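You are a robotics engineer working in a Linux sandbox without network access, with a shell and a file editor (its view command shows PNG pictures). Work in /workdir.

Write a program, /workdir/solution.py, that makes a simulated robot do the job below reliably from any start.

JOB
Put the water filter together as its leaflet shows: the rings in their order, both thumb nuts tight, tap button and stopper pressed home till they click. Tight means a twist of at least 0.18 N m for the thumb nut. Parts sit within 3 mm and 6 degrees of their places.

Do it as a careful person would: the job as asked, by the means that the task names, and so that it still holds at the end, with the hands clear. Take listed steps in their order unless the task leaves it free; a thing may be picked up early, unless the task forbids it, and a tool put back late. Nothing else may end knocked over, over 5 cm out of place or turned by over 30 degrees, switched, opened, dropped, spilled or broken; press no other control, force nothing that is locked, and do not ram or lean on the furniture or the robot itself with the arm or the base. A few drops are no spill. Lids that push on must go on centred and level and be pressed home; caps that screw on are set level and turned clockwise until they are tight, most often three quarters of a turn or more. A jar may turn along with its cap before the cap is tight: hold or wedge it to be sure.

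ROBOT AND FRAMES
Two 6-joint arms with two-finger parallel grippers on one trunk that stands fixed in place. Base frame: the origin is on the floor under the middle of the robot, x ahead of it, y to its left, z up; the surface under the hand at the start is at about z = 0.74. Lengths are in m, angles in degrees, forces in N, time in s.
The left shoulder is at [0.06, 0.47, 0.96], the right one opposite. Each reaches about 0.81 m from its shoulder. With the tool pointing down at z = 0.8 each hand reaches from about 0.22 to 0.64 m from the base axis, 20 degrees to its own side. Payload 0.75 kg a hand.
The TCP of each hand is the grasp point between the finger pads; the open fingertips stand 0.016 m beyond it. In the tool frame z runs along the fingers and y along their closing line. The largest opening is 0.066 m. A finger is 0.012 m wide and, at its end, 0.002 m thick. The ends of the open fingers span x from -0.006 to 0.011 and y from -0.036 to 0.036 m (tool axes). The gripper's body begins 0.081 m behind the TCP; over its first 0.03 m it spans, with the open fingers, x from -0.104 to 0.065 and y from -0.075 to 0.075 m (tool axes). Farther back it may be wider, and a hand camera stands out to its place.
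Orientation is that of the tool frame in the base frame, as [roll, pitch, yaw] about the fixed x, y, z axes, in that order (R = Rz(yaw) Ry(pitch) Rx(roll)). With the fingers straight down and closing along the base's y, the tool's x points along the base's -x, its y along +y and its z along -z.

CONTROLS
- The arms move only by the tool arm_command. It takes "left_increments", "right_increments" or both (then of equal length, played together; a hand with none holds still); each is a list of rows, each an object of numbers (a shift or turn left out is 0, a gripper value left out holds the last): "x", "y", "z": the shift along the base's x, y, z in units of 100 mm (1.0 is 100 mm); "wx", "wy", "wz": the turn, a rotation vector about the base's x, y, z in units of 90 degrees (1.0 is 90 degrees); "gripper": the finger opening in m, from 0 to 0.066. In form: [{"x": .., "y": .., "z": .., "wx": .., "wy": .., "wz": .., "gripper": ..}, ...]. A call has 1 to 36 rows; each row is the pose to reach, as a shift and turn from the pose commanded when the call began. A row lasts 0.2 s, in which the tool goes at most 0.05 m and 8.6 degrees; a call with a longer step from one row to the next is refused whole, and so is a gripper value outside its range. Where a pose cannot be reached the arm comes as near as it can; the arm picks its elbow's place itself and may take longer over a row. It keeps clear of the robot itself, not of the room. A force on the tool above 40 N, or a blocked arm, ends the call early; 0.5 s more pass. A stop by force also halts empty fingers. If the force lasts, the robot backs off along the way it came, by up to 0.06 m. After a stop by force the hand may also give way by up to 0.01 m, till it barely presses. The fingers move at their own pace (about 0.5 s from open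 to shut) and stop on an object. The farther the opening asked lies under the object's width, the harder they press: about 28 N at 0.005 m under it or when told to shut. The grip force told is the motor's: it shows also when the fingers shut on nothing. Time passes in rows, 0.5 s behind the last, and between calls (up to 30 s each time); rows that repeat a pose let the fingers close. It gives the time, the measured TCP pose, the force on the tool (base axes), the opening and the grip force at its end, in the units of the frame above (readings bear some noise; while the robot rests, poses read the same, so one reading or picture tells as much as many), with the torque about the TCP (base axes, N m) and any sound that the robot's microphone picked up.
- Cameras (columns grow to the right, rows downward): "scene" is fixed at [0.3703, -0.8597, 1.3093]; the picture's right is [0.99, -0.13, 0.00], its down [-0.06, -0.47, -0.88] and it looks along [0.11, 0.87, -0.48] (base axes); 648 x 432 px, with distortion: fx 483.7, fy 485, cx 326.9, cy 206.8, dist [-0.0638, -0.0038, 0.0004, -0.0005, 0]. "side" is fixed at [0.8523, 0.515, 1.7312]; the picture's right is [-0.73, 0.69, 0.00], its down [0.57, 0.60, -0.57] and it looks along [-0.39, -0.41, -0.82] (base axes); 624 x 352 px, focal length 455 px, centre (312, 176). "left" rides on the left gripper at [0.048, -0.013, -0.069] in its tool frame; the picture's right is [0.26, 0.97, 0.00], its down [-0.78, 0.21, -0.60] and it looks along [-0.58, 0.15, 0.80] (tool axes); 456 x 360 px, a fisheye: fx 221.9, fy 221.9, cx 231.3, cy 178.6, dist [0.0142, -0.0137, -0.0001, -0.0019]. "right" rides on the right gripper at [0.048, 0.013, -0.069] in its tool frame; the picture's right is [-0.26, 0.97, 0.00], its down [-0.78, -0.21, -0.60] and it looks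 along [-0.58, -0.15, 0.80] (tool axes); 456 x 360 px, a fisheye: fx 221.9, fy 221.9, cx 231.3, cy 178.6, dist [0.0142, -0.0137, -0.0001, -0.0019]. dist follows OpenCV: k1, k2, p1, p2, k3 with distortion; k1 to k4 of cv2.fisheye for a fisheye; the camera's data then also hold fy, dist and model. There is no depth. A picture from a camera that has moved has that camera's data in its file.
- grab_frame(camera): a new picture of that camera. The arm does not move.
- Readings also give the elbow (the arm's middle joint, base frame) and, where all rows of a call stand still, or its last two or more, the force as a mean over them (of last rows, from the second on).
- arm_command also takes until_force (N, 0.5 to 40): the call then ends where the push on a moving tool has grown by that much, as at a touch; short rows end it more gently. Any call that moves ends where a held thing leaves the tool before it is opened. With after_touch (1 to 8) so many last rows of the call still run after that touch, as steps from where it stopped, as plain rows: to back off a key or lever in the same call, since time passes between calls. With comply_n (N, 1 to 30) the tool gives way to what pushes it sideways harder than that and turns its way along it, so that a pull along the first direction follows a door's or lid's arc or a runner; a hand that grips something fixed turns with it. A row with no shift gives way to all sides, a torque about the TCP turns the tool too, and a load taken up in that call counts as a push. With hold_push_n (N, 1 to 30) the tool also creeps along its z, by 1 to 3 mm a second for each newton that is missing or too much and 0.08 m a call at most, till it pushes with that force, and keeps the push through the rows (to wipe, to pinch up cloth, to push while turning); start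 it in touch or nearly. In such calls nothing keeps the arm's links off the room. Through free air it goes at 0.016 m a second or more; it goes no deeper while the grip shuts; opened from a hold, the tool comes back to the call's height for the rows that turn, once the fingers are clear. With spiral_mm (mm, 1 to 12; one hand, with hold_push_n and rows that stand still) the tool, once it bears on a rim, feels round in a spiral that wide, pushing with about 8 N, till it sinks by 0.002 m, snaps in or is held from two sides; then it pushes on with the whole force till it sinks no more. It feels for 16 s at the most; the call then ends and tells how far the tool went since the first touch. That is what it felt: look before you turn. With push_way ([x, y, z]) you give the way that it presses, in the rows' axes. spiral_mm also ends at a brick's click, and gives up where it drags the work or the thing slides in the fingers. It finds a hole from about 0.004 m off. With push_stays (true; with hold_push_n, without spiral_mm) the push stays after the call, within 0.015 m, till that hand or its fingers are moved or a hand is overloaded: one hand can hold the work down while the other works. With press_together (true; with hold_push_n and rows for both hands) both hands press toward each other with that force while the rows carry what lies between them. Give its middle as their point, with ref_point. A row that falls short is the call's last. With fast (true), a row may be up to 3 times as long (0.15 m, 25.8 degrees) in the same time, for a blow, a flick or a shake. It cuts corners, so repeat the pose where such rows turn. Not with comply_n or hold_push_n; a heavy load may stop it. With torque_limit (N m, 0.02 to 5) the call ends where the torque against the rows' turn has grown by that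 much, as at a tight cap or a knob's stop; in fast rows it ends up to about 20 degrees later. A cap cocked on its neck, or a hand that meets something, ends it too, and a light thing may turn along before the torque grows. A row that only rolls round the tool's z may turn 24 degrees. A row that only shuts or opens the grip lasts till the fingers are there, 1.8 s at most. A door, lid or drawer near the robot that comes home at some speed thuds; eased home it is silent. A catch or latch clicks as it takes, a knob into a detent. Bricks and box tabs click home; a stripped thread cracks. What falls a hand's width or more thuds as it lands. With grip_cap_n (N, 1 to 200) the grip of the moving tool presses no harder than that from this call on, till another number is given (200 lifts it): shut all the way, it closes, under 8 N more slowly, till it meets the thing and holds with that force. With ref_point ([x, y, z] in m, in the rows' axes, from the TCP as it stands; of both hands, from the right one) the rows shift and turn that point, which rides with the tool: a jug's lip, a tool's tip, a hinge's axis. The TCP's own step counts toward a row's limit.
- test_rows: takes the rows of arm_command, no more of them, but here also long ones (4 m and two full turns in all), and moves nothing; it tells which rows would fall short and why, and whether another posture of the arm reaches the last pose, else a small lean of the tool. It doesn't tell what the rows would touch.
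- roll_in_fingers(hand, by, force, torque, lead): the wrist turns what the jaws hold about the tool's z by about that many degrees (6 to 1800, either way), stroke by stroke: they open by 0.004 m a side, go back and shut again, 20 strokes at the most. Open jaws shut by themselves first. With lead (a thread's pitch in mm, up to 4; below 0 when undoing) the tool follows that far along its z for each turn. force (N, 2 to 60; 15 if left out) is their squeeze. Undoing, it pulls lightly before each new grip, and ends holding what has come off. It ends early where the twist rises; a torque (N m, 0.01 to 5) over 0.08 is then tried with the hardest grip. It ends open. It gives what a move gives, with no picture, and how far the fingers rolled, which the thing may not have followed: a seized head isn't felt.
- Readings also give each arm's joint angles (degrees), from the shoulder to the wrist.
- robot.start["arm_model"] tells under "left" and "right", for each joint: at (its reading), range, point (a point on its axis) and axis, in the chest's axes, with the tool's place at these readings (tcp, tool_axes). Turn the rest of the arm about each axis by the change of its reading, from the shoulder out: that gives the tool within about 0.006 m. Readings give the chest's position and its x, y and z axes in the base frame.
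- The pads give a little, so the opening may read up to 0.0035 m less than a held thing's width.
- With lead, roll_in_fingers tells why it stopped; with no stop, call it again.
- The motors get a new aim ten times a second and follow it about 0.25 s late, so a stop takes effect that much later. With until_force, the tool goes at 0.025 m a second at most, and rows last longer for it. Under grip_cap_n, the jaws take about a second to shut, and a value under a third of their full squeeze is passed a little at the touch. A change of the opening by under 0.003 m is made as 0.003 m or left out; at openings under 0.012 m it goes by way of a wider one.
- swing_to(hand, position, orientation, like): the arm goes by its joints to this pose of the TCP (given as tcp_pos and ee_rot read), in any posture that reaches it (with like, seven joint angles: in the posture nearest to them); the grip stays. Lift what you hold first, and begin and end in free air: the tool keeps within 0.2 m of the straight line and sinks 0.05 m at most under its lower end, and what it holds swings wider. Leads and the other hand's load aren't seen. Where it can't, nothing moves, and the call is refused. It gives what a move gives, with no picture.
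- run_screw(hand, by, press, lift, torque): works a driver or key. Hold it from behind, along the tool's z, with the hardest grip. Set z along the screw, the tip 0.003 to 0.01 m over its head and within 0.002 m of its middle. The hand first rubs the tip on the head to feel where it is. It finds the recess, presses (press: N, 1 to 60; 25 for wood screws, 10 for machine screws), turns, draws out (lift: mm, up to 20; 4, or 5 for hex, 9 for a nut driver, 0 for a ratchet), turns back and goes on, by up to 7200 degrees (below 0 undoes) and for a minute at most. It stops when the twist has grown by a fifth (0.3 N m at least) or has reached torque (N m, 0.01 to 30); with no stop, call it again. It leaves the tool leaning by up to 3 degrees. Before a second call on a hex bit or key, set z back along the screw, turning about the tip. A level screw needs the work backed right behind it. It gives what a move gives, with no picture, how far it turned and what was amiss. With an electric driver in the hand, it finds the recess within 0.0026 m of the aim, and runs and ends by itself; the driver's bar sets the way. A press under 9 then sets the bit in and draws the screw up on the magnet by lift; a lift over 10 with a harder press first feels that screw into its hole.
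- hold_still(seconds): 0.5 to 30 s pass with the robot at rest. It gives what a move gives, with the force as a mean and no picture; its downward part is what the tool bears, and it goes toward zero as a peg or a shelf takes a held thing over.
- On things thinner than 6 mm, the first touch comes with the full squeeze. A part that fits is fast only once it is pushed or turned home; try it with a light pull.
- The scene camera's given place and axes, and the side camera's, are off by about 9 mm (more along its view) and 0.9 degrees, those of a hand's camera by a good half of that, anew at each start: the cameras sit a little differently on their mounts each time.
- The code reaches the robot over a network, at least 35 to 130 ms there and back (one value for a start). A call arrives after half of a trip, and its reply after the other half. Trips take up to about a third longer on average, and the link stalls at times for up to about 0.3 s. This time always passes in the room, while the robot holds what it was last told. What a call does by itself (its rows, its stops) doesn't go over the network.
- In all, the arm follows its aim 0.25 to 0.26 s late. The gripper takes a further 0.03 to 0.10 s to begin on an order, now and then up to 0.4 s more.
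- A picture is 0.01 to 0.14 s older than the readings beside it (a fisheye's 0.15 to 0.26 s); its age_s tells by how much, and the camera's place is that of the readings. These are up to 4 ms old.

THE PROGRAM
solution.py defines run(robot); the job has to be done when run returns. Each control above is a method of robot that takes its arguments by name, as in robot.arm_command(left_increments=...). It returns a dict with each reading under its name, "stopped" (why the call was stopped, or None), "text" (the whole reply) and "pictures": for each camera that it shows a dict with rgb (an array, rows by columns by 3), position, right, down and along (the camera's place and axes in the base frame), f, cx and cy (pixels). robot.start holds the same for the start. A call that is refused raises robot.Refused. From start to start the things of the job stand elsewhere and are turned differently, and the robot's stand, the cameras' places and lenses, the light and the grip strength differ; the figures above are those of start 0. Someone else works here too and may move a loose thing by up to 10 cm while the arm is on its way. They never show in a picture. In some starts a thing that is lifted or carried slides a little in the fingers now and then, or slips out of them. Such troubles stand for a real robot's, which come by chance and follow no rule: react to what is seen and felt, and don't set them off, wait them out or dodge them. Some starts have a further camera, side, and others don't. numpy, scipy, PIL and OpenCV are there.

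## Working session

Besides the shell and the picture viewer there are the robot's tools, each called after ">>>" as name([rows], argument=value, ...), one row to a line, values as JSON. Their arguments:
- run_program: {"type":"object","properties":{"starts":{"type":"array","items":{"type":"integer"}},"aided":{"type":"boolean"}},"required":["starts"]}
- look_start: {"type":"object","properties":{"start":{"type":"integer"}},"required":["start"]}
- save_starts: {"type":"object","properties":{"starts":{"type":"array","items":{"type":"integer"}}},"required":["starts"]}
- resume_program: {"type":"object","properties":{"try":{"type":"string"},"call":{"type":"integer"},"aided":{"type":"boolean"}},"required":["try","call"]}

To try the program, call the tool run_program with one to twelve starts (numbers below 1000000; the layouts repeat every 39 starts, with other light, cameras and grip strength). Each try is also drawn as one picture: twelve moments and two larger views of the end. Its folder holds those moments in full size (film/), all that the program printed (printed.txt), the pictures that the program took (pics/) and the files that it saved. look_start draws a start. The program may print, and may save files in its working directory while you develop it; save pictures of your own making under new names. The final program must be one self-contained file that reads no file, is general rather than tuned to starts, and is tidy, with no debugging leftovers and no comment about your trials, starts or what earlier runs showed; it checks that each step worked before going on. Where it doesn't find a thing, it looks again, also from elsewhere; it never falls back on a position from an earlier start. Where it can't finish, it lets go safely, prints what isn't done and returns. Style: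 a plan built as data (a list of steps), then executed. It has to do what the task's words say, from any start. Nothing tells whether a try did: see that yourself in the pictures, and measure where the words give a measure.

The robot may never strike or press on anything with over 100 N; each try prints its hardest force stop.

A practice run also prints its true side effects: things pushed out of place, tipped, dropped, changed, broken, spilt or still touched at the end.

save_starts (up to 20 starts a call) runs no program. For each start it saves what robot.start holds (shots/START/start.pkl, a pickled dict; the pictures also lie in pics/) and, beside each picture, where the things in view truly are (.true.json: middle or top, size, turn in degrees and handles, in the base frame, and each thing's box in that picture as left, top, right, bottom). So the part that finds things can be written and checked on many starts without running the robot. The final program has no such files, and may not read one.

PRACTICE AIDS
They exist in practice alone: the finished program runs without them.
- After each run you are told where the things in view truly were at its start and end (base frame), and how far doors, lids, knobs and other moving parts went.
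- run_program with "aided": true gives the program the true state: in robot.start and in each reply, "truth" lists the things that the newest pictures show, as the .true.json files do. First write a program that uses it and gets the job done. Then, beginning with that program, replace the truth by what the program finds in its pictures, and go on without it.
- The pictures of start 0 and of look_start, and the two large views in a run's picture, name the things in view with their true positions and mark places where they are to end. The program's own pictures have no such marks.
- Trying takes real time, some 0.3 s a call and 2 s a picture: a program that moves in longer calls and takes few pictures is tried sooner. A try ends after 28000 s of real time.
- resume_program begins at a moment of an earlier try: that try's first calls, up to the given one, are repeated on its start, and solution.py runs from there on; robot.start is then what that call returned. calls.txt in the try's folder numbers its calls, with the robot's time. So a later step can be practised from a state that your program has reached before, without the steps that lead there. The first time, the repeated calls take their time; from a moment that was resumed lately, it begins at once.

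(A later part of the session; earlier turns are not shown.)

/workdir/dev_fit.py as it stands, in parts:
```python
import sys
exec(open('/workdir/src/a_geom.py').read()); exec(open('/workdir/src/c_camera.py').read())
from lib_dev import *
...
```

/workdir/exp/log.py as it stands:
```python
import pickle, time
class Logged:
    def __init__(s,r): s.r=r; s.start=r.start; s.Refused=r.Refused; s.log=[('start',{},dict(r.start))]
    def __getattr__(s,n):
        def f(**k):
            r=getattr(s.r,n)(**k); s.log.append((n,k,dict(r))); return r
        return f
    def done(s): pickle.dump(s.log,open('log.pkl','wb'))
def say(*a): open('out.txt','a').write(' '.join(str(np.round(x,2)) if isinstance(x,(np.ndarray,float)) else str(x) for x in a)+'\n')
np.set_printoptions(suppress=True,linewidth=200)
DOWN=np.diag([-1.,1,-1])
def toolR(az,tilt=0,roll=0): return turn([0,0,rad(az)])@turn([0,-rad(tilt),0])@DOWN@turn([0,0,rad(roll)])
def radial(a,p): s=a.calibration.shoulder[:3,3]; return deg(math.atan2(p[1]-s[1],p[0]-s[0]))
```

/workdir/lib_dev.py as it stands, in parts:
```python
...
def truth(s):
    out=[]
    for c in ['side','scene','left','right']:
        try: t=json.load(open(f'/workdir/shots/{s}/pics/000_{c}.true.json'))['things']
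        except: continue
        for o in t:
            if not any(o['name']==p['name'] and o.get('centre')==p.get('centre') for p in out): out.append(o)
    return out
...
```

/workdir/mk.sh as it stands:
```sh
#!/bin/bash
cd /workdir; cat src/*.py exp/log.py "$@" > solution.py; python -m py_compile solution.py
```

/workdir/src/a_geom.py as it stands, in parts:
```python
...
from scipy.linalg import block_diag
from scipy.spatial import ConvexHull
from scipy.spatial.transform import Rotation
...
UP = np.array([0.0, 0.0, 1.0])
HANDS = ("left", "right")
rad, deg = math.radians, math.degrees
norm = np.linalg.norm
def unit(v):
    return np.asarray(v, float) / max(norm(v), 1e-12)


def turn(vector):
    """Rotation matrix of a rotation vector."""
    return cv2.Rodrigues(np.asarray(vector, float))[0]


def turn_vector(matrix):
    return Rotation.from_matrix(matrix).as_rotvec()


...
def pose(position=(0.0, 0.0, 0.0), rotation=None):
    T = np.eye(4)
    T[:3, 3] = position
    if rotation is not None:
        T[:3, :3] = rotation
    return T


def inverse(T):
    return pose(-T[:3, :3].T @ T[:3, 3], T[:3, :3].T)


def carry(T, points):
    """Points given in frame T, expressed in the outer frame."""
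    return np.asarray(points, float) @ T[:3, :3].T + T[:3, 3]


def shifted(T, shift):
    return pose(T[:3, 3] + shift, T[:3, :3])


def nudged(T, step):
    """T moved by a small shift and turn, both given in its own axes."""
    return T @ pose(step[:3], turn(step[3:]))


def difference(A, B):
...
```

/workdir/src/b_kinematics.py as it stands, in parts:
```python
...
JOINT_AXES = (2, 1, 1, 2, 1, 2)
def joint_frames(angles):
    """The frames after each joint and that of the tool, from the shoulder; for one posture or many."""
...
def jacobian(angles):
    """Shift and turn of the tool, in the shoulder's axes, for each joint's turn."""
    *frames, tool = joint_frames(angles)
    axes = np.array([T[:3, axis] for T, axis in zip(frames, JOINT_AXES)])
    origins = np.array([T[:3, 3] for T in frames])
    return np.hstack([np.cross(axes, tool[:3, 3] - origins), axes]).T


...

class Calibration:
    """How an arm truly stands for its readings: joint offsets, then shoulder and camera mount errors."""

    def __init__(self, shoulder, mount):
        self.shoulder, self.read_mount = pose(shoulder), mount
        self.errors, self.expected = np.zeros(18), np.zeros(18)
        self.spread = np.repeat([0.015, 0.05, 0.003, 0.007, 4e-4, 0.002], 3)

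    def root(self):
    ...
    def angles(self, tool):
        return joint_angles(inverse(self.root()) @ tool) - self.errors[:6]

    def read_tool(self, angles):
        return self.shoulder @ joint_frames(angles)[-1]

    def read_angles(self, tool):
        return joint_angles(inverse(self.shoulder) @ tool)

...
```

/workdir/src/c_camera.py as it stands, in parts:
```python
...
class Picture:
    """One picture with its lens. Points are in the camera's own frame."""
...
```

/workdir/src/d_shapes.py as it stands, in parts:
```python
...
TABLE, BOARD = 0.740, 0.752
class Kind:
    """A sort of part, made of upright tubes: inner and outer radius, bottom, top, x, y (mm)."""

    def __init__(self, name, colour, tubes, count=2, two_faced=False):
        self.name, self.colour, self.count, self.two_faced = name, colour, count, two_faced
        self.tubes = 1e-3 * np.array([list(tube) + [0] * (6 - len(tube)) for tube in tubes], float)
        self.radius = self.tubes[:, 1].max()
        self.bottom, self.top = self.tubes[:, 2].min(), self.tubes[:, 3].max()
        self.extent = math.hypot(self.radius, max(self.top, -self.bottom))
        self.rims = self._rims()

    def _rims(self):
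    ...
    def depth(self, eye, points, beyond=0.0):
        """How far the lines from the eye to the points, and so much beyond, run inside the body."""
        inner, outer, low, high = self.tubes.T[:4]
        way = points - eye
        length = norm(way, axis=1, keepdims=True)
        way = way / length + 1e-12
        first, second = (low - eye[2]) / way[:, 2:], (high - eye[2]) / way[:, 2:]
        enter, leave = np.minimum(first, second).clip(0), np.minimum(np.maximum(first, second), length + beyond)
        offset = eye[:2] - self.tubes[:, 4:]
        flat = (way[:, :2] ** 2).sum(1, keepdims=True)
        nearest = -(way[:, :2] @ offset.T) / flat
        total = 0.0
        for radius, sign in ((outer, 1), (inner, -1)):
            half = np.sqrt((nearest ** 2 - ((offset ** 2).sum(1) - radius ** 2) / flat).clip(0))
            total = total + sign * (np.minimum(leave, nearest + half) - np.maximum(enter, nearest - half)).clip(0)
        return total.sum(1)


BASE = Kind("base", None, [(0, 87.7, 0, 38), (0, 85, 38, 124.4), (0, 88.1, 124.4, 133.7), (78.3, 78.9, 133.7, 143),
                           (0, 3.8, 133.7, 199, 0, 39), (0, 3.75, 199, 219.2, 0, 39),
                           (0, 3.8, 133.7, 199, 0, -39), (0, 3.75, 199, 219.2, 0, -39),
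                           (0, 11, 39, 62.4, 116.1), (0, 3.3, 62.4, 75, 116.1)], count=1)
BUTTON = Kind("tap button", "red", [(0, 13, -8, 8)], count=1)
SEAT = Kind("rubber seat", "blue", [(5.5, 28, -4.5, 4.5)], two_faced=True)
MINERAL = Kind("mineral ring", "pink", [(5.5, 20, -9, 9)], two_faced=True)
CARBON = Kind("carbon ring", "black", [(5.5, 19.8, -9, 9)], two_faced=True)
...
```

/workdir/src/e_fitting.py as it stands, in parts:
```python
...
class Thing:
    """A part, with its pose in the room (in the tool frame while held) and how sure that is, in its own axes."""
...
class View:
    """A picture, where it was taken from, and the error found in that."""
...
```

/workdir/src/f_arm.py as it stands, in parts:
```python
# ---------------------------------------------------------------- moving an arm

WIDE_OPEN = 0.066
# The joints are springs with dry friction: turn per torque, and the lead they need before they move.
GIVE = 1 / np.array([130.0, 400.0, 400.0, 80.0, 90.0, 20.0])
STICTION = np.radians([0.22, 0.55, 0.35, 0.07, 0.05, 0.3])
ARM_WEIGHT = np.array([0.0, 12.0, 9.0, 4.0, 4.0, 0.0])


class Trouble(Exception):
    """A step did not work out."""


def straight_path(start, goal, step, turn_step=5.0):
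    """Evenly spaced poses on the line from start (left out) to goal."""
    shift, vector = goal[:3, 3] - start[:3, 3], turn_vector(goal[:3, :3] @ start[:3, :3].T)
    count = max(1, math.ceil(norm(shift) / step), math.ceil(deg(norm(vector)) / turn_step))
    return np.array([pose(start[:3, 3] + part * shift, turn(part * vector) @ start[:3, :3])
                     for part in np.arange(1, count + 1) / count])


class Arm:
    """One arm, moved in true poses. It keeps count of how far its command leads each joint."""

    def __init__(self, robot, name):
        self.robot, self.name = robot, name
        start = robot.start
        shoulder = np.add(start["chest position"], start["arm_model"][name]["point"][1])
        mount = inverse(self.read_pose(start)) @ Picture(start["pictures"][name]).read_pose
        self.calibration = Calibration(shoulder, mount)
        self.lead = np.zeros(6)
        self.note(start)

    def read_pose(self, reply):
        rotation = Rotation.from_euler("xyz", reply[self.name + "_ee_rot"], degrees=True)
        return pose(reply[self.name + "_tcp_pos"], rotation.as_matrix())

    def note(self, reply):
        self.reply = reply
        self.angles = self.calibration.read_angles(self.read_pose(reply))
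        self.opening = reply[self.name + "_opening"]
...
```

View /workdir/v/a.png

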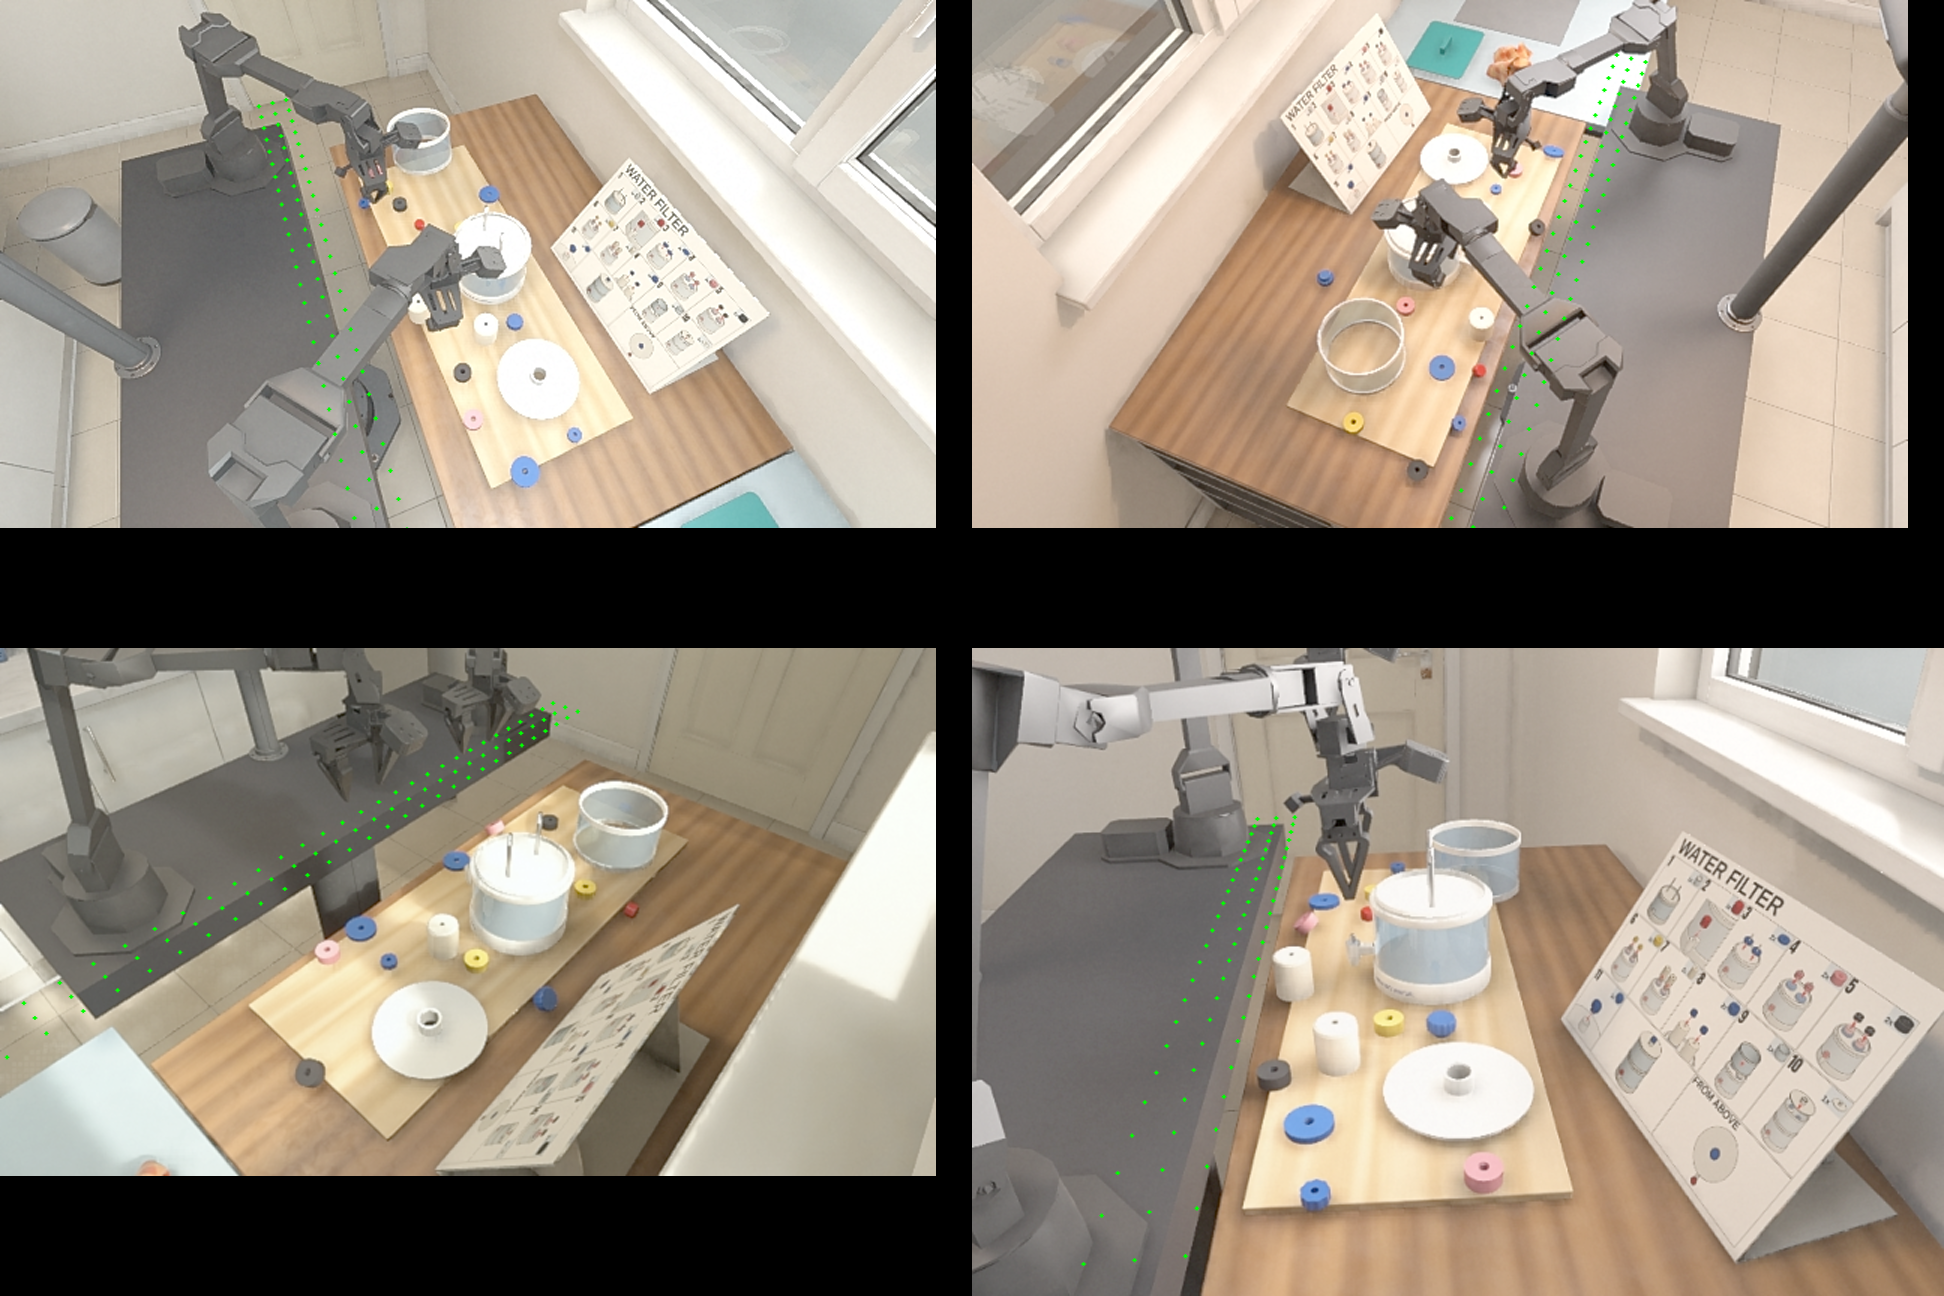

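```bash
cd /workdir
python - <<'E'
import re
s=open('src/b_kinematics.py').read()
s=s.replace('''class Calibration:''','''def comfort(angles):
    """How far postures stay from the joints' ends, a stretched elbow and a straight wrist; below 0 they are barred."""
    low, high = np.radians([[-120, -95, 23, -150, 14, -168], [120, 66, 168, 150, 122, 168]])
    return np.nan_to_num(np.minimum(angles - low, high - angles).min(-1), nan=-1.0)


class Calibration:''')
open('src/b_kinematics.py','w').write(s)
s=open('src/a_geom.py').read()
s=s.replace('''def carry(T, points):
    """Points given in frame T, expressed in the outer frame."""
    return np.asarray(points, float) @ T[:3, :3].T + T[:3, 3]
''','''def carry(T, points):
    """Points given in frame T, expressed in the outer frame; for many frames, one set of points for each."""
    return np.asarray(points, float) @ np.swapaxes(T[..., :3, :3], -1, -2) + (T[:3, 3] if T.ndim == 2 else T[:, None, :3, 3])
''')
s=s.replace('''def shifted(T, shift):
    return pose(T[:3, 3] + shift, T[:3, :3])
''','''def shifted(T, shift):
    T = T.copy()
    T[..., :3, 3] += shift
    return T


def spun(angle):
    return pose(rotation=turn(angle * UP))
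''')
open('src/a_geom.py','w').write(s)
s=open('src/d_shapes.py').read()
s=s.replace('''    def __init__(self, name, colour, tubes, count=2, two_faced=False):
        self.name, self.colour, self.count, self.two_faced = name, colour, count, two_faced
        self.tubes = 1e-3 * np.array([list(tube) + [0] * (6 - len(tube)) for tube in tubes], float)
''','''    def __init__(self, name, colour, tubes, grip=(0, 0, 0), glass=(), count=2, two_faced=False):
        self.name, self.colour, self.count, self.two_faced = name, colour, count, two_faced
        self.solids = 1e-3 * np.array([list(tube) + [0] * (6 - len(tube)) for tube in [*tubes, *glass]], float)
        self.tubes = self.solids[:len(tubes)]
        self.width, self.grip_height, self.grip_radius = 1e-3 * np.array(grip)
''')
s=s.replace('''    """A sort of part, made of upright tubes: inner and outer radius, bottom, top, x, y (mm)."""''','''    """A sort of part, made of upright tubes: inner and outer radius, bottom, top, x, y (mm).

    The grip is given by its width, its height and its distance from the axis."""''')
s=s.replace('''        return total.sum(1)

''','''        return total.sum(1)

    def distance(self, points):
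        """Distance of points from the body; negative inside."""
        inner, outer, low, high, x, y = self.solids.T
        radius, z = np.hypot(points[..., :1] - x, points[..., 1:2] - y), points[..., 2:]
        across, along = np.maximum(radius - outer, np.where(inner > 0, inner - radius, -1)), np.maximum(low - z, z - high)
        return (np.hypot(across.clip(0), along.clip(0)) + np.maximum(across, along).clip(max=0)).min(-1)

''')
i=s.index('BASE = Kind(')
s=s[:i]+'''BASE = Kind("base", None, [(0, 87.7, 0, 38), (0, 85, 38, 124.4), (0, 88.1, 124.4, 133.4), (78.3, 78.9, 133.4, 143),
                           (0, 3.8, 133.4, 199, 0, 39), (0, 3.75, 199, 219.2, 0, 39),
                           (0, 3.8, 133.4, 199, 0, -39), (0, 3.75, 199, 219.2, 0, -39),
                           (0, 11, 39, 62.4, 116.1), (0, 3.3, 62.4, 75, 116.1)], glass=[(0, 13, 22, 60, 100)], count=1)
BUTTON = Kind("tap button", "red", [(0, 13.3, -9, 9)], grip=(26, 1, 0), count=1)
SEAT = Kind("rubber seat", "blue", [(5.5, 28, -4.5, 4.5)], grip=(56, 2, 0), two_faced=True)
MINERAL = Kind("mineral ring", "pink", [(5.5, 20, -9, 9)], grip=(40, 0, 0), two_faced=True)
CARBON = Kind("carbon ring", "black", [(5.5, 19.8, -9, 9)], grip=(40, 0, 0), two_faced=True)
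SAND = Kind("sand ring", "yellow", [(5.5, 20, -9, 9)], grip=(40, 0, 0), two_faced=True)
CANDLE = Kind("ceramic candle", None, [(4, 26.6, -31, 30)], grip=(54, 14, 0))
NUT = Kind("thumb nut", "blue", [(3.9, 14.3, -8, 8)], grip=(29, 1, 0))
TANK = Kind("upper tank", None, [(81.7, 86.4, -52.5, -42), (82, 86.4, 40, 52)], grip=(5, 36, 84),
            glass=[(82, 86, -42, 40)], count=1, two_faced=True)
LID = Kind("tank lid", None, [(0, 79, -17, -8), (0, 88.1, -8, -5), (14.3, 18.3, -5, 17)], grip=(37, 6, 0), count=1)
STOPPER = Kind("filler stopper", "blue", [(0, 13, -12.5, -2), (0, 19, -2, 12)], grip=(38, 6, 0), count=1)
KINDS = (BASE, BUTTON, SEAT, MINERAL, CARBON, SAND, CANDLE, NUT, TANK, LID, STOPPER)


'''
open('src/d_shapes.py','w').write(s)
s=open('src/f_arm.py').read()
s='''# ---------------------------------------------------------------- moving an arm

WIDE_OPEN = 0.066
# The joints are springs with dry friction that grows with their load.
LINK_WEIGHTS = (16.0, 10.0, 4.0)
GIVE = np.radians([0.44, 0.205, 0.18, 0.55, 0.45, 2.8])
STICTION = np.radians([0.26, 0.11, 0.11, 0.1, 0.08, 0.27])
DRAG = np.radians([0.0, 0.1, 0.1, 0.0, 0.0, 0.0])


class Trouble(Exception):
    """A step did not work out."""


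def sag_and_friction(angles, push=(0.0, 0.0, 0.0)):
    """How far a command has to lead each joint to bear the arm and a push at the tool, and how much more to move it."""
    *frames, tool = joint_frames(angles)
    ends = [T[:3, 3] for T in (frames[1], frames[2], frames[4], tool)]
    levers = [weight * (end - start) for weight, start, end in zip(LINK_WEIGHTS, ends, ends[1:])]
    load = np.array([T[:3, axis] @ np.cross(sum(levers[first:], np.zeros(3)), UP)
                     for T, axis, first in zip(frames, JOINT_AXES, (0, 0, 1, 2, 2, 3))]) + np.dot(push, jacobian(angles)[:3])
    return GIVE * load, STICTION + DRAG * abs(load)


def straight_path(start, goal, step, turn_step=5.0):
    """Evenly spaced poses on the line from start (left out) to goal."""
    shift, vector = goal[:3, 3] - start[:3, 3], turn_vector(goal[:3, :3] @ start[:3, :3].T)
    count = max(1, math.ceil(norm(shift) / step), math.ceil(deg(norm(vector)) / turn_step))
    return np.array([pose(start[:3, 3] + part * shift, turn(part * vector) @ start[:3, :3])
                     for part in np.arange(1, count + 1) / count])


def joint_path(postures, step=0.03, turn_step=6.5):
    """Postures along the joints' straight way through the given ones (the first left out), a row apart."""
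    path = []
    for start, end in zip(postures, postures[1:]):
        tools = joint_frames(np.linspace(start, end, 9))[-1]
        shift = norm(np.diff(tools[:, :3, 3], axis=0), axis=1).max()
        swing = Rotation.from_matrix(tools[1:, :3, :3] @ np.swapaxes(tools[:-1, :3, :3], 1, 2)).magnitude().max()
        count = math.ceil(max(8 * shift / step, deg(8 * swing) / turn_step, deg(abs(end - start).max()) / 10, 1e-3))
        path.extend(np.linspace(start, end, count + 1)[1:])
    return np.array(path)


class Arm:
    """One arm, moved in true poses. It keeps count of how far its command leads each joint."""

    def __init__(self, robot, name):
        self.robot, self.name = robot, name
        start = robot.start
        shoulder = np.add(start["chest position"], start["arm_model"][name]["point"][1])
        mount = inverse(self.read_pose(start)) @ Picture(start["pictures"][name]).read_pose
        self.calibration = Calibration(shoulder, mount)
        self.held = None
        self.note(start)
        self.lead = sag_and_friction(self.angles)[0]

    def read_pose(self, reply):
        rotation = Rotation.from_euler("xyz", reply[self.name + "_ee_rot"], degrees=True)
        return pose(reply[self.name + "_tcp_pos"], rotation.as_matrix())

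    def note(self, reply):
        self.reply = reply
        self.angles = self.calibration.read_angles(self.read_pose(reply))
        self.opening = reply[self.name + "_opening"]

    @property
    def tool(self):
        return self.calibration.tool(self.angles)

    def command(self):
        return self.calibration.read_tool(self.angles + self.lead)

    def send(self, commands, grip=None, **options):
        """Plays commanded poses as rows. Afterwards the lead is what the joints have not followed."""
        start, rows = self.command(), []
        for T in commands:
            values = np.r_[(T[:3, 3] - start[:3, 3]) / 0.1, turn_vector(T[:3, :3] @ start[:3, :3].T) / (math.pi / 2)]
            rows.append(dict(zip(("x", "y", "z", "wx", "wy", "wz"), values.round(6).tolist())))
            if grip is not None:
                rows[-1]["gripper"] = float(np.clip(grip, 0, WIDE_OPEN))
        self.note(self.robot.arm_command(**{self.name + "_increments": rows}, **options))
        stopped = self.reply["stopped"]
        self.lead = np.zeros(6) if stopped else np.nan_to_num(self.calibration.read_angles(commands[-1]) - self.angles)
        return not stopped

    def follow(self, postures, grip=None, rest=2, **options):
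        """Goes through the postures, leading each joint by its sag and friction. Tells whether it got to the end."""
        for first in range(0, len(postures), 32):
            aims, lead, last, run = [], self.lead, self.angles, np.zeros(6)
            for posture in postures[first:first + 32]:
                sag, friction = sag_and_friction(posture)
                lead = (lead + 12 * (posture - last)).clip(sag - friction, sag + friction)
                run = np.where(run * (posture - last) < 0, 0, run) + posture - last
                aims.append(self.calibration.read_tool(posture + lead))
                last = posture
            if not self.send(aims + aims[-1:] * rest, grip, **options):
                return False
            self.lead = np.where(abs(run) > rad(0.7), lead, self.lead.clip(sag - friction, sag + friction))
        return True

    def go_straight(self, goal, step=0.015, **options):
        postures = self.calibration.angles(straight_path(self.tool, goal, step))
        if comfort(postures).min() < -rad(7):
            raise Trouble(f"the {self.name} arm cannot go there in a straight line")
        return self.follow(postures, **options)

    def shift(self, steps, **options):
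        """Shifts the command as it stands, which leaves the joints' leads as they are while they keep their way."""
        return self.send([shifted(self.command(), step) for step in steps], **options)

    def home_in(self, goal, point, back=UP, tolerance=4e-4, tries=5):
        """Brings a point of the tool to where it is in the goal pose, arriving from the same side each time."""
        sideways = unit(np.cross(UP, goal[:3, 3] - self.calibration.shoulder[:3, 3]))
        away = 0.016 * back + 0.009 * sideways
        poses = [*straight_path(self.tool, shifted(goal, 0.7 * away), 0.015), *straight_path(shifted(goal, 0.7 * away), goal, 0.004)]
        self.follow(self.calibration.angles(np.array(poses)))
        for _ in range(tries):
            miss = carry(goal, point) - carry(self.tool, point)
            if norm(miss - 0.7 * (miss @ back) * back) < tolerance:
                break
            self.shift([miss + part * away for part in (1, 1, 0.7, 0.45, 0.2, 0, 0, 0)])

    def set_grip(self, opening):
        self.shift([np.zeros(3)] * 3, grip=opening)

    def look(self):
        picture = Picture(self.robot.grab_frame(camera=self.name)["pictures"][self.name])
        return View(picture, self.calibration, self.angles, self.opening)


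'''
open('src/f_arm.py','w').write(s)
E
cat > src/g_room.py <<'E'
# ---------------------------------------------------------------- keeping clear

BOARD_SIZE = np.array([0.165, 0.44])
PLATFORM_FRONT, PLATFORM_TOP = 0.17, 0.833


def finger_balls():
    """Points on one finger (y outward from its pad), each with the room it should keep."""
    balls = []
    for z in (16, 9, 1, -8, -18, -30, -42, -56, -70):
        back = 16 - z
        xs = np.linspace(-1.9 - 0.36 * min(back, 73), 29 if z < -45 else 7.8 + 0.205 * back, 2 + (back > 10) + (back > 40))
        balls += [(x, y, z, 0.05 * back) for x in xs for y in (0.1 * back, min(1.9 + 0.43 * back, 27))]
    return 1e-3 * np.array(balls)


FINGER_BALLS = finger_balls()
HAND_BALLS = 1e-3 * np.array(
    [(x, y, z, 22) for z in (-100, -128) for x, y in
     [(x, y) for x in (-20, 20) for y in (-56, -19, 19, 56)] + [(x, y) for x in (-85, -52) for y in (-14, 14)]]
    + [(48, 0, -72, 22), (45, 0, -100, 22), (0, 0, -160, 40), (0, 0, -200, 44)])


def gripper_balls(opening):
    finger = FINGER_BALLS + [0, opening / 2, 0, 0]
    return np.vstack([finger, finger * [1, -1, 1, 1], HAND_BALLS])


def arm_balls(calibration, postures, opening, load=None):
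    """Centres [posture, ball, axis] and radii of balls that cover the forearm, the gripper and what it holds."""
    frames = calibration.frames(postures)
    balls = gripper_balls(opening)
    if load is not None:
        rim = carry(load.pose, load.kind.rims[::6, :3])
        balls = np.vstack([balls, np.column_stack([rim, np.full(len(rim), 0.002)])])
    forearm = np.outer([0, 0.06, 0.12, 0.18, 0.24], UP)
    return (np.concatenate([carry(frames[-1], balls[:, :3]), carry(frames[2], forearm)], axis=1),
            np.r_[balls[:, 3], 0.05, 0.04, 0.035, 0.035, 0.04])


def box_distance(excess):
    """Distance from a box, given how far points lie beyond it along each axis."""
    return norm(excess.clip(0), axis=-1) + excess.max(-1).clip(max=0)


class Room:
    """What stands around: the table, the board, the parts and the robot."""

    def __init__(self, arms):
        self.arms, self.things = arms, []
        self.board = None

    def beyond_board(self, points):
        """How far points lie outside the board, along each of its axes."""
        return abs(carry(inverse(self.board), points)) - np.r_[BOARD_SIZE, (BOARD - TABLE) / 2]

    def ground_distance(self, points):
        if self.board is None:
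            return points[..., 2] - BOARD
        return np.minimum(points[..., 2] - TABLE, box_distance(self.beyond_board(points)))

    def clearance(self, arm, postures, opening, load=None, ignore=(), things=None):
        """For each posture the least room that the arm and its load keep, at most 0.03."""
        room = np.full(len(postures), -1.0)
        allowed = np.flatnonzero(comfort(postures) > 0)
        for first in range(0, len(allowed), 500):
            index = allowed[first:first + 500]
            points, radii = arm_balls(arm.calibration, postures[index], opening, load)
            gaps = np.minimum(self.ground_distance(points), self.robot_distance(arm, points) - 0.008) - radii
            for thing in self.things if things is None else things:
                if thing not in ignore and thing.holder is None:
                    near = norm(points - thing.place, axis=-1) < thing.kind.extent + radii + 0.03
                    distance = thing.kind.distance(carry(inverse(thing.pose), points[near]))
                    gaps[near] = np.minimum(gaps[near], distance - np.broadcast_to(radii, near.shape)[near])
            room[index] = gaps.min(1).clip(max=0.03)
        return room

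    def robot_distance(self, arm, points):
        """Distance from the platform, the arm's own foot and the other arm."""
        distance = box_distance(points[..., ::2] - [PLATFORM_FRONT, PLATFORM_TOP])
        shoulder = arm.calibration.shoulder[:3, 3]
        distance = np.minimum(distance, box_distance(np.stack(
            [norm(points[..., :2] - shoulder[:2], axis=-1) - 0.075, points[..., 2] - shoulder[2] - 0.04], -1)))
        for other in self.arms:
            if other is not arm:
                centres, radii = arm_balls(other.calibration, other.angles[None], other.opening, other.held)
                near = norm(points - centres[0].mean(0), axis=-1) < 0.55
                if near.any():
                    gaps, nearest = cKDTree(centres[0]).query(points[near], distance_upper_bound=0.15)
                    distance[near] = np.minimum(distance[near], gaps - np.r_[radii, 0][nearest] - 0.005)
        return distance

    def route(self, arm, goal, opening):
        """Postures on a clear way to the goal: straight for the joints, or raised from the shoulder on the way."""
        ends = self.clearance(arm, np.array([arm.angles, goal]), opening, arm.held)
        wanted = min(0.02, ends.min() - 0.001)
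        best, most = None, -1.0
        for up, down in sorted(np.ndindex(6, 6), key=sum):
            lift = np.radians([0, -1, 0, 0, 0, 0]) * np.array([0, 5, 10, 16, 24, 34])[:, None]
            corners = [arm.angles] + [arm.angles + lift[up]] * bool(up) + [goal + lift[down]] * bool(down) + [goal]
            path = joint_path(corners, 0.012, 4)
            room = self.clearance(arm, path, opening, arm.held)
            from_ends = np.minimum(np.arange(len(path)) + 1, np.arange(len(path))[::-1])
            spare = (room - np.minimum(0.02, wanted + 0.002 * from_ends)).min()
            if spare > most:
                best, most = corners, spare
            if spare >= 0:
                break
        if most < -0.012:
            raise Trouble(f"no clear way for the {arm.name} arm")
        return joint_path(best)

    def travel(self, arm, goal, grip=None):
        if not arm.follow(self.route(arm, goal, max(arm.opening, grip or 0)), grip):
            raise Trouble(f"the {arm.name} arm was stopped: {arm.reply['stopped']}")


E
sed -i 's/from scipy.spatial import ConvexHull/from scipy.spatial import ConvexHull, cKDTree/' src/a_geom.py
cat > exp/phys.py <<'E'
import json
class LArm(Arm):
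    def send(s,commands,grip=None,**o):
        ok=super().send(commands,grip,**o); r=s.reply
        for l in r['text'].split('\n'):
            if not l.startswith(('left','right','time','chest')): say('   TXT',l)
        return ok
def things(r,name): return [o for o in r['truth'] if o['name']==name]
def nearest(r,name,p): return min(things(r,name),key=lambda o:norm(np.array(o['centre'])[:len(p)]-p),default=None)
def report(robot,name,p,cam='side'):
    r=robot.grab_frame(camera=cam); o=nearest(r,name,p); b=things(r,'filter base')
    say('TRUTH',name,o and (o['centre'],o['yaw'],o['tilt']),'base',b and (b[0]['centre'],b[0]['yaw'],b[0]['tilt'])); return o
def base_pose(b): y=rad(b['yaw']); return pose([b['centre'][0]-0.0195*math.sin(y),b['centre'][1]+0.0195*math.cos(y),BOARD],turn([0,0,y-math.pi/2]))
def begin(robot,start):
    robot=Logged(robot); resumed='arm_model' not in robot.start or robot.start.get('time',0)>0.1
    if resumed: robot.start=pickle.load(open(f'/workdir/shots/{start}/start.pkl','rb'))
    arms={h:LArm(robot,h) for h in HANDS}
    for h,a in arms.items(): a.calibration.errors=np.array(json.load(open('/workdir/cals.json'))[f'runs/005_start{start}'][h])
    if resumed:
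        r=robot.hold_still(seconds=0.5)
        for a in arms.values(): a.note(r); a.lead=sag_and_friction(a.angles)[0]
    import sys; sys.path.insert(0,'/workdir'); import lib_dev
    T=robot.grab_frame(camera='side')['truth']; room=Room(list(arms.values())); K={k.name:k for k in KINDS}
    for o in T:
        if o['name']=='filter base': B=base_pose(o); room.things.append(Thing(BASE,B))
        elif o['name'] in K: room.things.append(Thing(K[o['name']],pose(o['centre'])))
    room.board=base_pose(things({'truth':lib_dev.truth(start)},'filter base')[0])@pose([0.0395,0,-0.006])
    return robot,arms,room,B
def miss(a,goal,pt,tag=''): say(tag,'miss',(carry(goal,pt)-carry(a.tool,pt))*1e3,np.degrees(turn_vector(goal[:3,:3]@a.tool[:3,:3].T)),a.reply.get(a.name+'_mean force') or a.reply[a.name+'_force'],a.reply['time'])
Q=np.array([0.003,0,0.011])
E
cat > exp/e12.py <<'E'
def run(robot):
    robot,arms,room,B=begin(robot,0); rng=np.random.default_rng(2)
    try:
        for h,sg in (('left',1),('right',-1)):
            a=arms[h]
            for p,tl in (([0.45,0.3,1.0],0),([0.6,0.25,1.0],30),([0.65,0.15,1.02],55),([0.3,0.4,0.86],0),([0.55,0.3,0.9],40)):
                p=np.array(p)*[1,sg,1]; G=pose(p,toolR(radial(a,p)+rng.uniform(-15,15),tl)); say('GOAL',h,p,tl,np.degrees(a.calibration.angles(G)))
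                room.travel(a,a.calibration.angles(shifted(G,0.04*UP))); miss(a,shifted(G,0.04*UP),Q,'travel')
                a.home_in(G,Q,tries=0); miss(a,G,Q,'first')
                away=0.016*UP+0.009*unit(np.cross(UP,p-a.calibration.shoulder[:3,3]))
                for i in range(3):
                    m=carry(G,Q)-carry(a.tool,Q); a.shift([m+k*away for k in (1,1,.7,.45,.2,0,0,0)]); miss(a,G,Q,'cycle')
                a.shift([-z*1e-3*UP for z in (2,4,6,7,7,7)]); miss(a,shifted(G,-0.007*UP),Q,'shift7')
                a.shift([-z*1e-3*UP for z in (4,8,12,15,15,15)]); miss(a,shifted(G,-0.022*UP),Q,'shift22')
                a.go_straight(shifted(G,-0.04*UP),0.005); miss(a,shifted(G,-0.04*UP),Q,'straight40')
            room.travel(a,a.calibration.angles(pose([0.27,sg*0.47,1.1],toolR(0,0))))
    finally: robot.done()
E
./mk.sh exp/phys.py exp/e12.py
```

```text
(no output)
```

>>> run_program(starts=[0], aided=true)

```text
start 0: the program ran to its end; ended at 185 s after 83 calls; force stops 0; side effects: none; picture: runs/019_start0/film.png
truly, at the start (base frame, m): filter base middle [0.417, 0.096, 0.861], turned -93.0 degrees; rubber seat middle [0.262, 0.379, 0.756], turned 15.0 degrees; mineral ring middle [0.235, 0.287, 0.759], turned 17.0 degrees; upper tank middle [0.547, 0.428, 0.804], turned -121.0 degrees; carbon ring middle [0.443, 0.241, 0.761], turned -71.0 degrees; ceramic candle middle [0.234, 0.073, 0.783], turned 157.0 degrees; rubber seat middle [0.271, -0.223, 0.756], turned -120.0 degrees; mineral ring middle [0.453, -0.323, 0.761], turned -106.0 degrees; carbon ring middle [0.224, -0.136, 0.761], turned 73.0 degrees; sand ring middle [0.356, 0.396, 0.761], turned 104.0 degrees; sand ring middle [0.366, -0.04, 0.761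], turned -144.0 degrees; ceramic candle middle [0.301, -0.109, 0.783], turned -176.0 degrees; tank lid middle [0.443, -0.186, 0.769], turned -93.0 degrees; thumb nut middle [0.403, 0.515, 0.76], turned -81.0 degrees; thumb nut middle [0.284, -0.334, 0.76], turned -125.0 degrees; filler stopper middle [0.435, -0.058, 0.764], turned -111.0 degrees
truly, at the end (base frame, m): filter base middle [0.417, 0.096, 0.861], turned -93.0 degrees; rubber seat middle [0.262, 0.379, 0.756], turned 15.0 degrees; mineral ring middle [0.235, 0.287, 0.759], turned 17.0 degrees; upper tank middle [0.544, 0.435, 0.804], turned -122.0 degrees; carbon ring middle [0.443, 0.241, 0.761], turned -71.0 degrees; ceramic candle middle [0.234, 0.073, 0.783], turned 157.0 degrees; rubber seat middle [0.271, -0.223, 0.756], turned -120.0 degrees; mineral ring middle [0.453, -0.323, 0.761], turned -106.0 degrees; carbon ring middle [0.224, -0.136, 0.761], turned 73.0 degrees; sand ring middle [0.356, 0.396, 0.761], turned 104.0 degrees; sand ring middle [0.366, -0.04, 0.761], turned -144.0 degrees; ceramic candle middle [0.301, -0.109, 0.783], turned -176.0 degrees; tank lid middle [0.443, -0.186, 0.769], turned -93.0 degrees; thumb nut middle [0.403, 0.515, 0.76], turned -81.0 degrees; thumb nut middle [0.284, -0.334, 0.76], turned -125.0 degrees; filler stopper middle [0.435, -0.058, 0.764], turned -111.0 degrees
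```

```bash
cd /workdir && cat $(ls -d runs/* | tail -1)/out.txt
```

```text
GOAL left [0.45 0.3  1.  ] 0 [-23.37  13.17  84.17  -0.76  82.23   9.33]
travel miss [ 1.49 -1.1   3.51] [-0.17  0.06 -0.08] [-10.06, 3.71, -3.7] 2.5
first miss [-1.86  0.36 -2.67] [ 0.11  0.12 -0.21] [1.43, 0.49, 4.22] 4.8
cycle miss [1.14 0.1  3.19] [-0.08 -0.35 -0.2 ] [6.07, -1.74, 2.85] 7.0
cycle miss [-1.52 -0.76 -2.79] [ 0.   -0.05 -0.21] [3.56, -0.42, 3.71] 9.2
cycle miss [0.72 1.31 2.2 ] [-0.02 -0.27 -0.1 ] [5.39, -1.51, 3.51] 11.5
shift7 miss [1.51 1.3  1.61] [ 0.03 -0.18 -0.19] [4.61, -0.84, 3.35] 13.3
shift22 miss [ 0.98  1.29 -1.28] [ 0.11  0.12 -0.16] [1.4, 0.16, 4.14] 15.1
straight40 miss [-0.18  1.19 -0.41] [-0.07 -0.    0.37] [0.67, -1.52, 4.03] 17.0
GOAL left [0.6  0.25 1.  ] 30 [-20.75  25.74  70.19  -5.25  53.94  11.13]
travel miss [2.43 0.97 0.34] [-0.16 -0.04  0.3 ] [-13.85, 4.24, -3.85] 19.4
first miss [-2.99 -2.37 -1.69] [ 0.15  0.13 -0.33] [1.97, 0.74, 4.13] 21.6
cycle miss [ 0.54 -0.44  7.23] [-0.08 -0.43 -0.27] [7.2, -1.26, 3.35] 23.9
cycle miss [-0.2   0.64 -0.97] [-0.16 -0.38 -0.34] [7.42, -1.64, 3.72] 26.1
cycle miss [-1.55 -0.42 -2.08] [-0.   -0.12 -0.33] [4.5, -0.63, 3.98] 28.3
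shift7 miss [-0.51 -0.63 -1.38] [-0.05 -0.21 -0.32] [5.2, -1.07, 3.95] 30.2
shift22 miss [ 0.18 -0.8  -4.6 ] [ 0.1   0.05 -0.59] [2.45, -0.27, 4.46] 32.0
straight40 miss [0.86 0.28 2.32] [-0.14 -0.39  0.15] [1.92, -0.82, 4.46] 34.0
GOAL left [0.65 0.15 1.02] 55 [-31.35  32.74  65.86  20.83  28.31 -24.25]
travel miss [ 1.36  2.19 -1.99] [0.2  0.41 0.19] [-12.89, 8.87, -2.55] 36.2
first miss [-1.49 -2.72  0.84] [ 0.14 -0.2  -0.31] [2.37, -0.28, 4.44] 38.7
cycle miss [-0.11  0.35  0.22] [ 0.14 -0.2  -0.41] [2.24, -0.04, 4.34] 40.9
cycle miss [-0.31  0.15  0.53] [ 0.14 -0.2  -0.41] [2.15, -0.35, 4.48] 43.1
cycle miss [-0.58 -1.37  1.65] [ 0.01 -0.37 -0.4 ] [4.38, -1.7, 4.22] 45.4
shift7 miss [0.71 0.34 0.13] [ 0.1  -0.29 -0.41] [2.9, -0.78, 4.14] 47.2
shift22 miss [ 1.52 -0.05 -1.  ] [ 0.14 -0.19 -0.29] [2.26, -0.4, 4.15] 49.0
straight40 miss [ 0.51 -0.34 -0.04] [-0.29 -0.02 -0.22] [1.58, -0.92, 4.66] 50.9
GOAL left [0.3  0.4  0.86] 0 [-16.11  -5.71 138.69  -0.77  46.61  14.48]
travel miss [0.89 2.94 1.73] [ 0.14 -0.14  0.36] [6.78, -4.12, -0.99] 55.3
first miss [-1.07 -1.1  -0.06] [ 0.17 -0.02 -0.27] [1.48, 1.7, 4.14] 57.6
cycle miss [-0.19 -0.29 -0.75] [ 0.22  0.07 -0.47] [1.82, 1.03, 3.86] 59.8
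cycle miss [-0.39  0.4   0.55] [ 0.22  0.07 -0.36] [1.92, 1.28, 3.65] 62.0
cycle miss [ 0.11  0.1  -0.05] [ 0.22  0.07 -0.36] [1.61, 1.52, 4.37] 64.2
shift7 miss [ 1.22  0.1  -0.77] [ 0.14  0.12 -0.35] [1.49, 0.55, 4.51] 66.1
shift22 miss [ 0.27  0.36 -0.51] [ 0.17  0.11 -0.33] [1.42, 0.08, 4.56] 67.9
straight40 miss [-0.2   0.69 -1.17] [0.12 0.14 0.2 ] [1.77, 0.62, 4.02] 69.7
GOAL left [0.55 0.3  0.9 ] 40 [-19.99  17.29 108.51   9.43  14.07 -10.75]
travel miss [-0.23 -1.61 -1.83] [0.18 0.08 0.  ] [-8.3, 4.9, -0.19] 73.4
first miss [0.85 1.9  1.5 ] [-0.26 -0.08 -0.08] [1.85, 0.61, 4.55] 75.8
cycle miss [-0.11 -1.77  0.31] [-0.28 -0.18 -0.08] [0.01, 1.63, 4.2] 78.1
cycle miss [-0.1   0.92 -0.58] [-0.25 -0.3  -0.02] [1.14, 1.08, 4.42] 80.3
cycle miss [0.16 0.63 0.6 ] [-0.18 -0.1  -0.11] [1.68, 0.71, 4.48] 82.5
shift7 miss [0.77 0.93 0.49] [-0.25 -0.08  0.03] [1.83, 0.42, 4.35] 84.3
shift22 miss [0.41 1.26 0.47] [-0.24 -0.09  0.24] [2.02, -0.05, 4.68] 86.2
straight40 miss [-0.95  1.3  -2.25] [ 0.13 -0.01  0.52] [0.65, -1.0, 6.6] 88.0
GOAL right [ 0.45 -0.3   1.  ] 0 [ 21.38  13.86  83.14   4.61  84.07 -11.81]
travel miss [-0.27  1.76  3.17] [ 0.38 -0.34  0.13] [6.9, 3.45, -0.52] 95.1
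first miss [-0.93 -2.94 -1.96] [-0.17  0.43 -0.02] [1.02, 1.22, 3.95] 97.4
cycle miss [0.57 1.76 4.81] [ 0.1  -0.16 -0.07] [5.6, 3.49, 2.8] 99.6
cycle miss [-0.47 -0.46 -2.66] [-0.07  0.11  0.01] [3.55, 2.06, 3.34] 101.8
cycle miss [ 1.25 -1.2   1.24] [ 0.08 -0.13 -0.02] [5.46, 3.5, 3.59] 104.1
shift7 miss [0.63 0.3  0.13] [-0.08  0.1  -0.13] [3.49, 1.93, 3.34] 105.9
shift22 miss [ 0.09  0.37 -2.58] [-0.19  0.39 -0.22] [0.85, 0.56, 3.76] 107.7
straight40 miss [1.38 1.69 1.07] [ 0.23 -0.15 -0.23] [0.26, -0.24, 3.43] 109.8
GOAL right [ 0.6  -0.25  1.  ] 30 [22.03 26.72 68.53 -1.77 56.41  8.71]
travel miss [-0.94  0.15 -1.9 ] [-0.03  0.2   0.01] [-13.11, -5.93, -3.89] 112.2
first miss [-0.07 -0.44  0.59] [ 0.01 -0.06  0.15] [0.66, 1.37, 4.3] 114.6
cycle miss [ 0.54 -0.09  1.22] [ 0.06 -0.26  0.17] [2.8, 2.53, 3.63] 116.9
cycle miss [-0.47  0.03 -1.1 ] [ 0.04 -0.16  0.19] [1.71, 1.65, 4.18] 119.1
cycle miss [ 0.45 -0.92  2.31] [ 0.05 -0.25  0.15] [2.85, 2.38, 3.91] 121.3
shift7 miss [0.8  0.5  2.26] [ 0.08 -0.37 -0.03] [3.62, 2.1, 3.76] 123.2
shift22 miss [1.37 0.26 0.87] [ 0.02 -0.21 -0.33] [0.08, 0.88, 3.4] 125.0
straight40 miss [ 0.45 -0.05  1.44] [ 0.02 -0.1  -0.31] [1.51, -0.16, 3.64] 126.8
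GOAL right [ 0.65 -0.15  1.02] 55 [ 30.66  33.99  63.55 -22.36  32.5   29.26]
travel miss [-0.02  0.32 -1.35] [-0.14 -0.09 -0.03] [-12.98, -8.99, -2.76] 129.0
first miss [ 0.14 -0.02  2.33] [0.04 0.15 0.17] [1.45, 0.73, 4.27] 131.5
cycle miss [-1.1  -1.07 -0.81] [0.05 0.17 0.24] [1.44, 0.99, 4.27] 133.7
cycle miss [0.71 0.73 8.03] [ 0.47 -0.45  0.22] [7.8, 5.0, 2.71] 135.9
cycle miss [-1.41 -0.2  -4.06] [ 0.13 -0.3   0.48] [5.67, 3.87, 3.44] 138.2
shift7 miss [-0.31  0.2  -3.2 ] [ 0.3  -0.29  0.2 ] [5.73, 3.98, 3.67] 140.0
shift22 miss [ 0.28  0.55 -7.61] [0.01 0.12 0.2 ] [1.67, 0.94, 4.15] 141.8
straight40 miss [ 0.38  0.42 -0.78] [ 0.03 -0.24  0.02] [1.55, 1.04, 4.07] 144.1
GOAL right [ 0.3  -0.4   0.86] 0 [ 13.85  -5.13 137.95   4.7   48.3    1.24]
travel miss [-0.05 -0.69  1.01] [ 0.26  0.28 -0.11] [6.7, 3.17, -1.19] 148.3
first miss [ 0.15 -0.41 -0.82] [-0.22 -0.26  0.21] [1.03, 1.74, 3.54] 150.5
cycle miss [-0.22  0.47 -0.13] [-0.22 -0.27  0.3 ] [1.19, 1.61, 4.0] 152.8
cycle miss [-1.3   0.5   1.67] [-0.24 -0.28  0.28] [0.98, 1.59, 3.84] 155.0
cycle miss [ 0.17  0.61 -0.93] [-0.21 -0.27  0.31] [0.57, 1.51, 3.96] 157.2
shift7 miss [ 0.64  0.47 -0.72] [-0.3  -0.29  0.32] [0.44, 1.0, 3.67] 159.1
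shift22 miss [-0.3  -0.36 -1.11] [-0.46 -0.34  0.15] [0.66, 1.3, 3.78] 160.9
straight40 miss [-0.79  0.33  0.49] [-0.21  0.02  0.1 ] [1.81, -0.84, 3.81] 162.8
GOAL right [ 0.55 -0.3   0.9 ] 40 [ 15.54  17.87 107.52  22.2   16.64 -26.58]
travel miss [-2.71 -0.17 -0.87] [-0.03  0.07  0.09] [-8.95, -1.88, 0.89] 166.1
first miss [ 2.49 -1.13  0.62] [ 0.06  0.26 -0.02] [1.54, 1.55, 4.38] 168.5
cycle miss [0.4  0.86 1.09] [ 0.13  0.15 -0.09] [0.78, 1.21, 4.17] 170.7
cycle miss [ 0.27  0.7  -0.72] [0.1  0.04 0.06] [-1.01, 1.03, 4.22] 172.9
cycle miss [-0.13 -0.36 -0.54] [0.05 0.14 0.05] [1.02, 1.52, 4.55] 175.2
shift7 miss [ 0.04 -0.31 -1.04] [ 0.06  0.24 -0.04] [1.36, 1.42, 4.38] 177.0
shift22 miss [ 0.05 -0.19 -0.72] [ 0.07  0.09 -0.23] [1.32, 1.27, 4.01] 178.8
straight40 miss [ 0.36 -0.21 -0.81] [ 0.16 -0.23 -0.21] [1.25, 0.36, 4.33] 180.7
```

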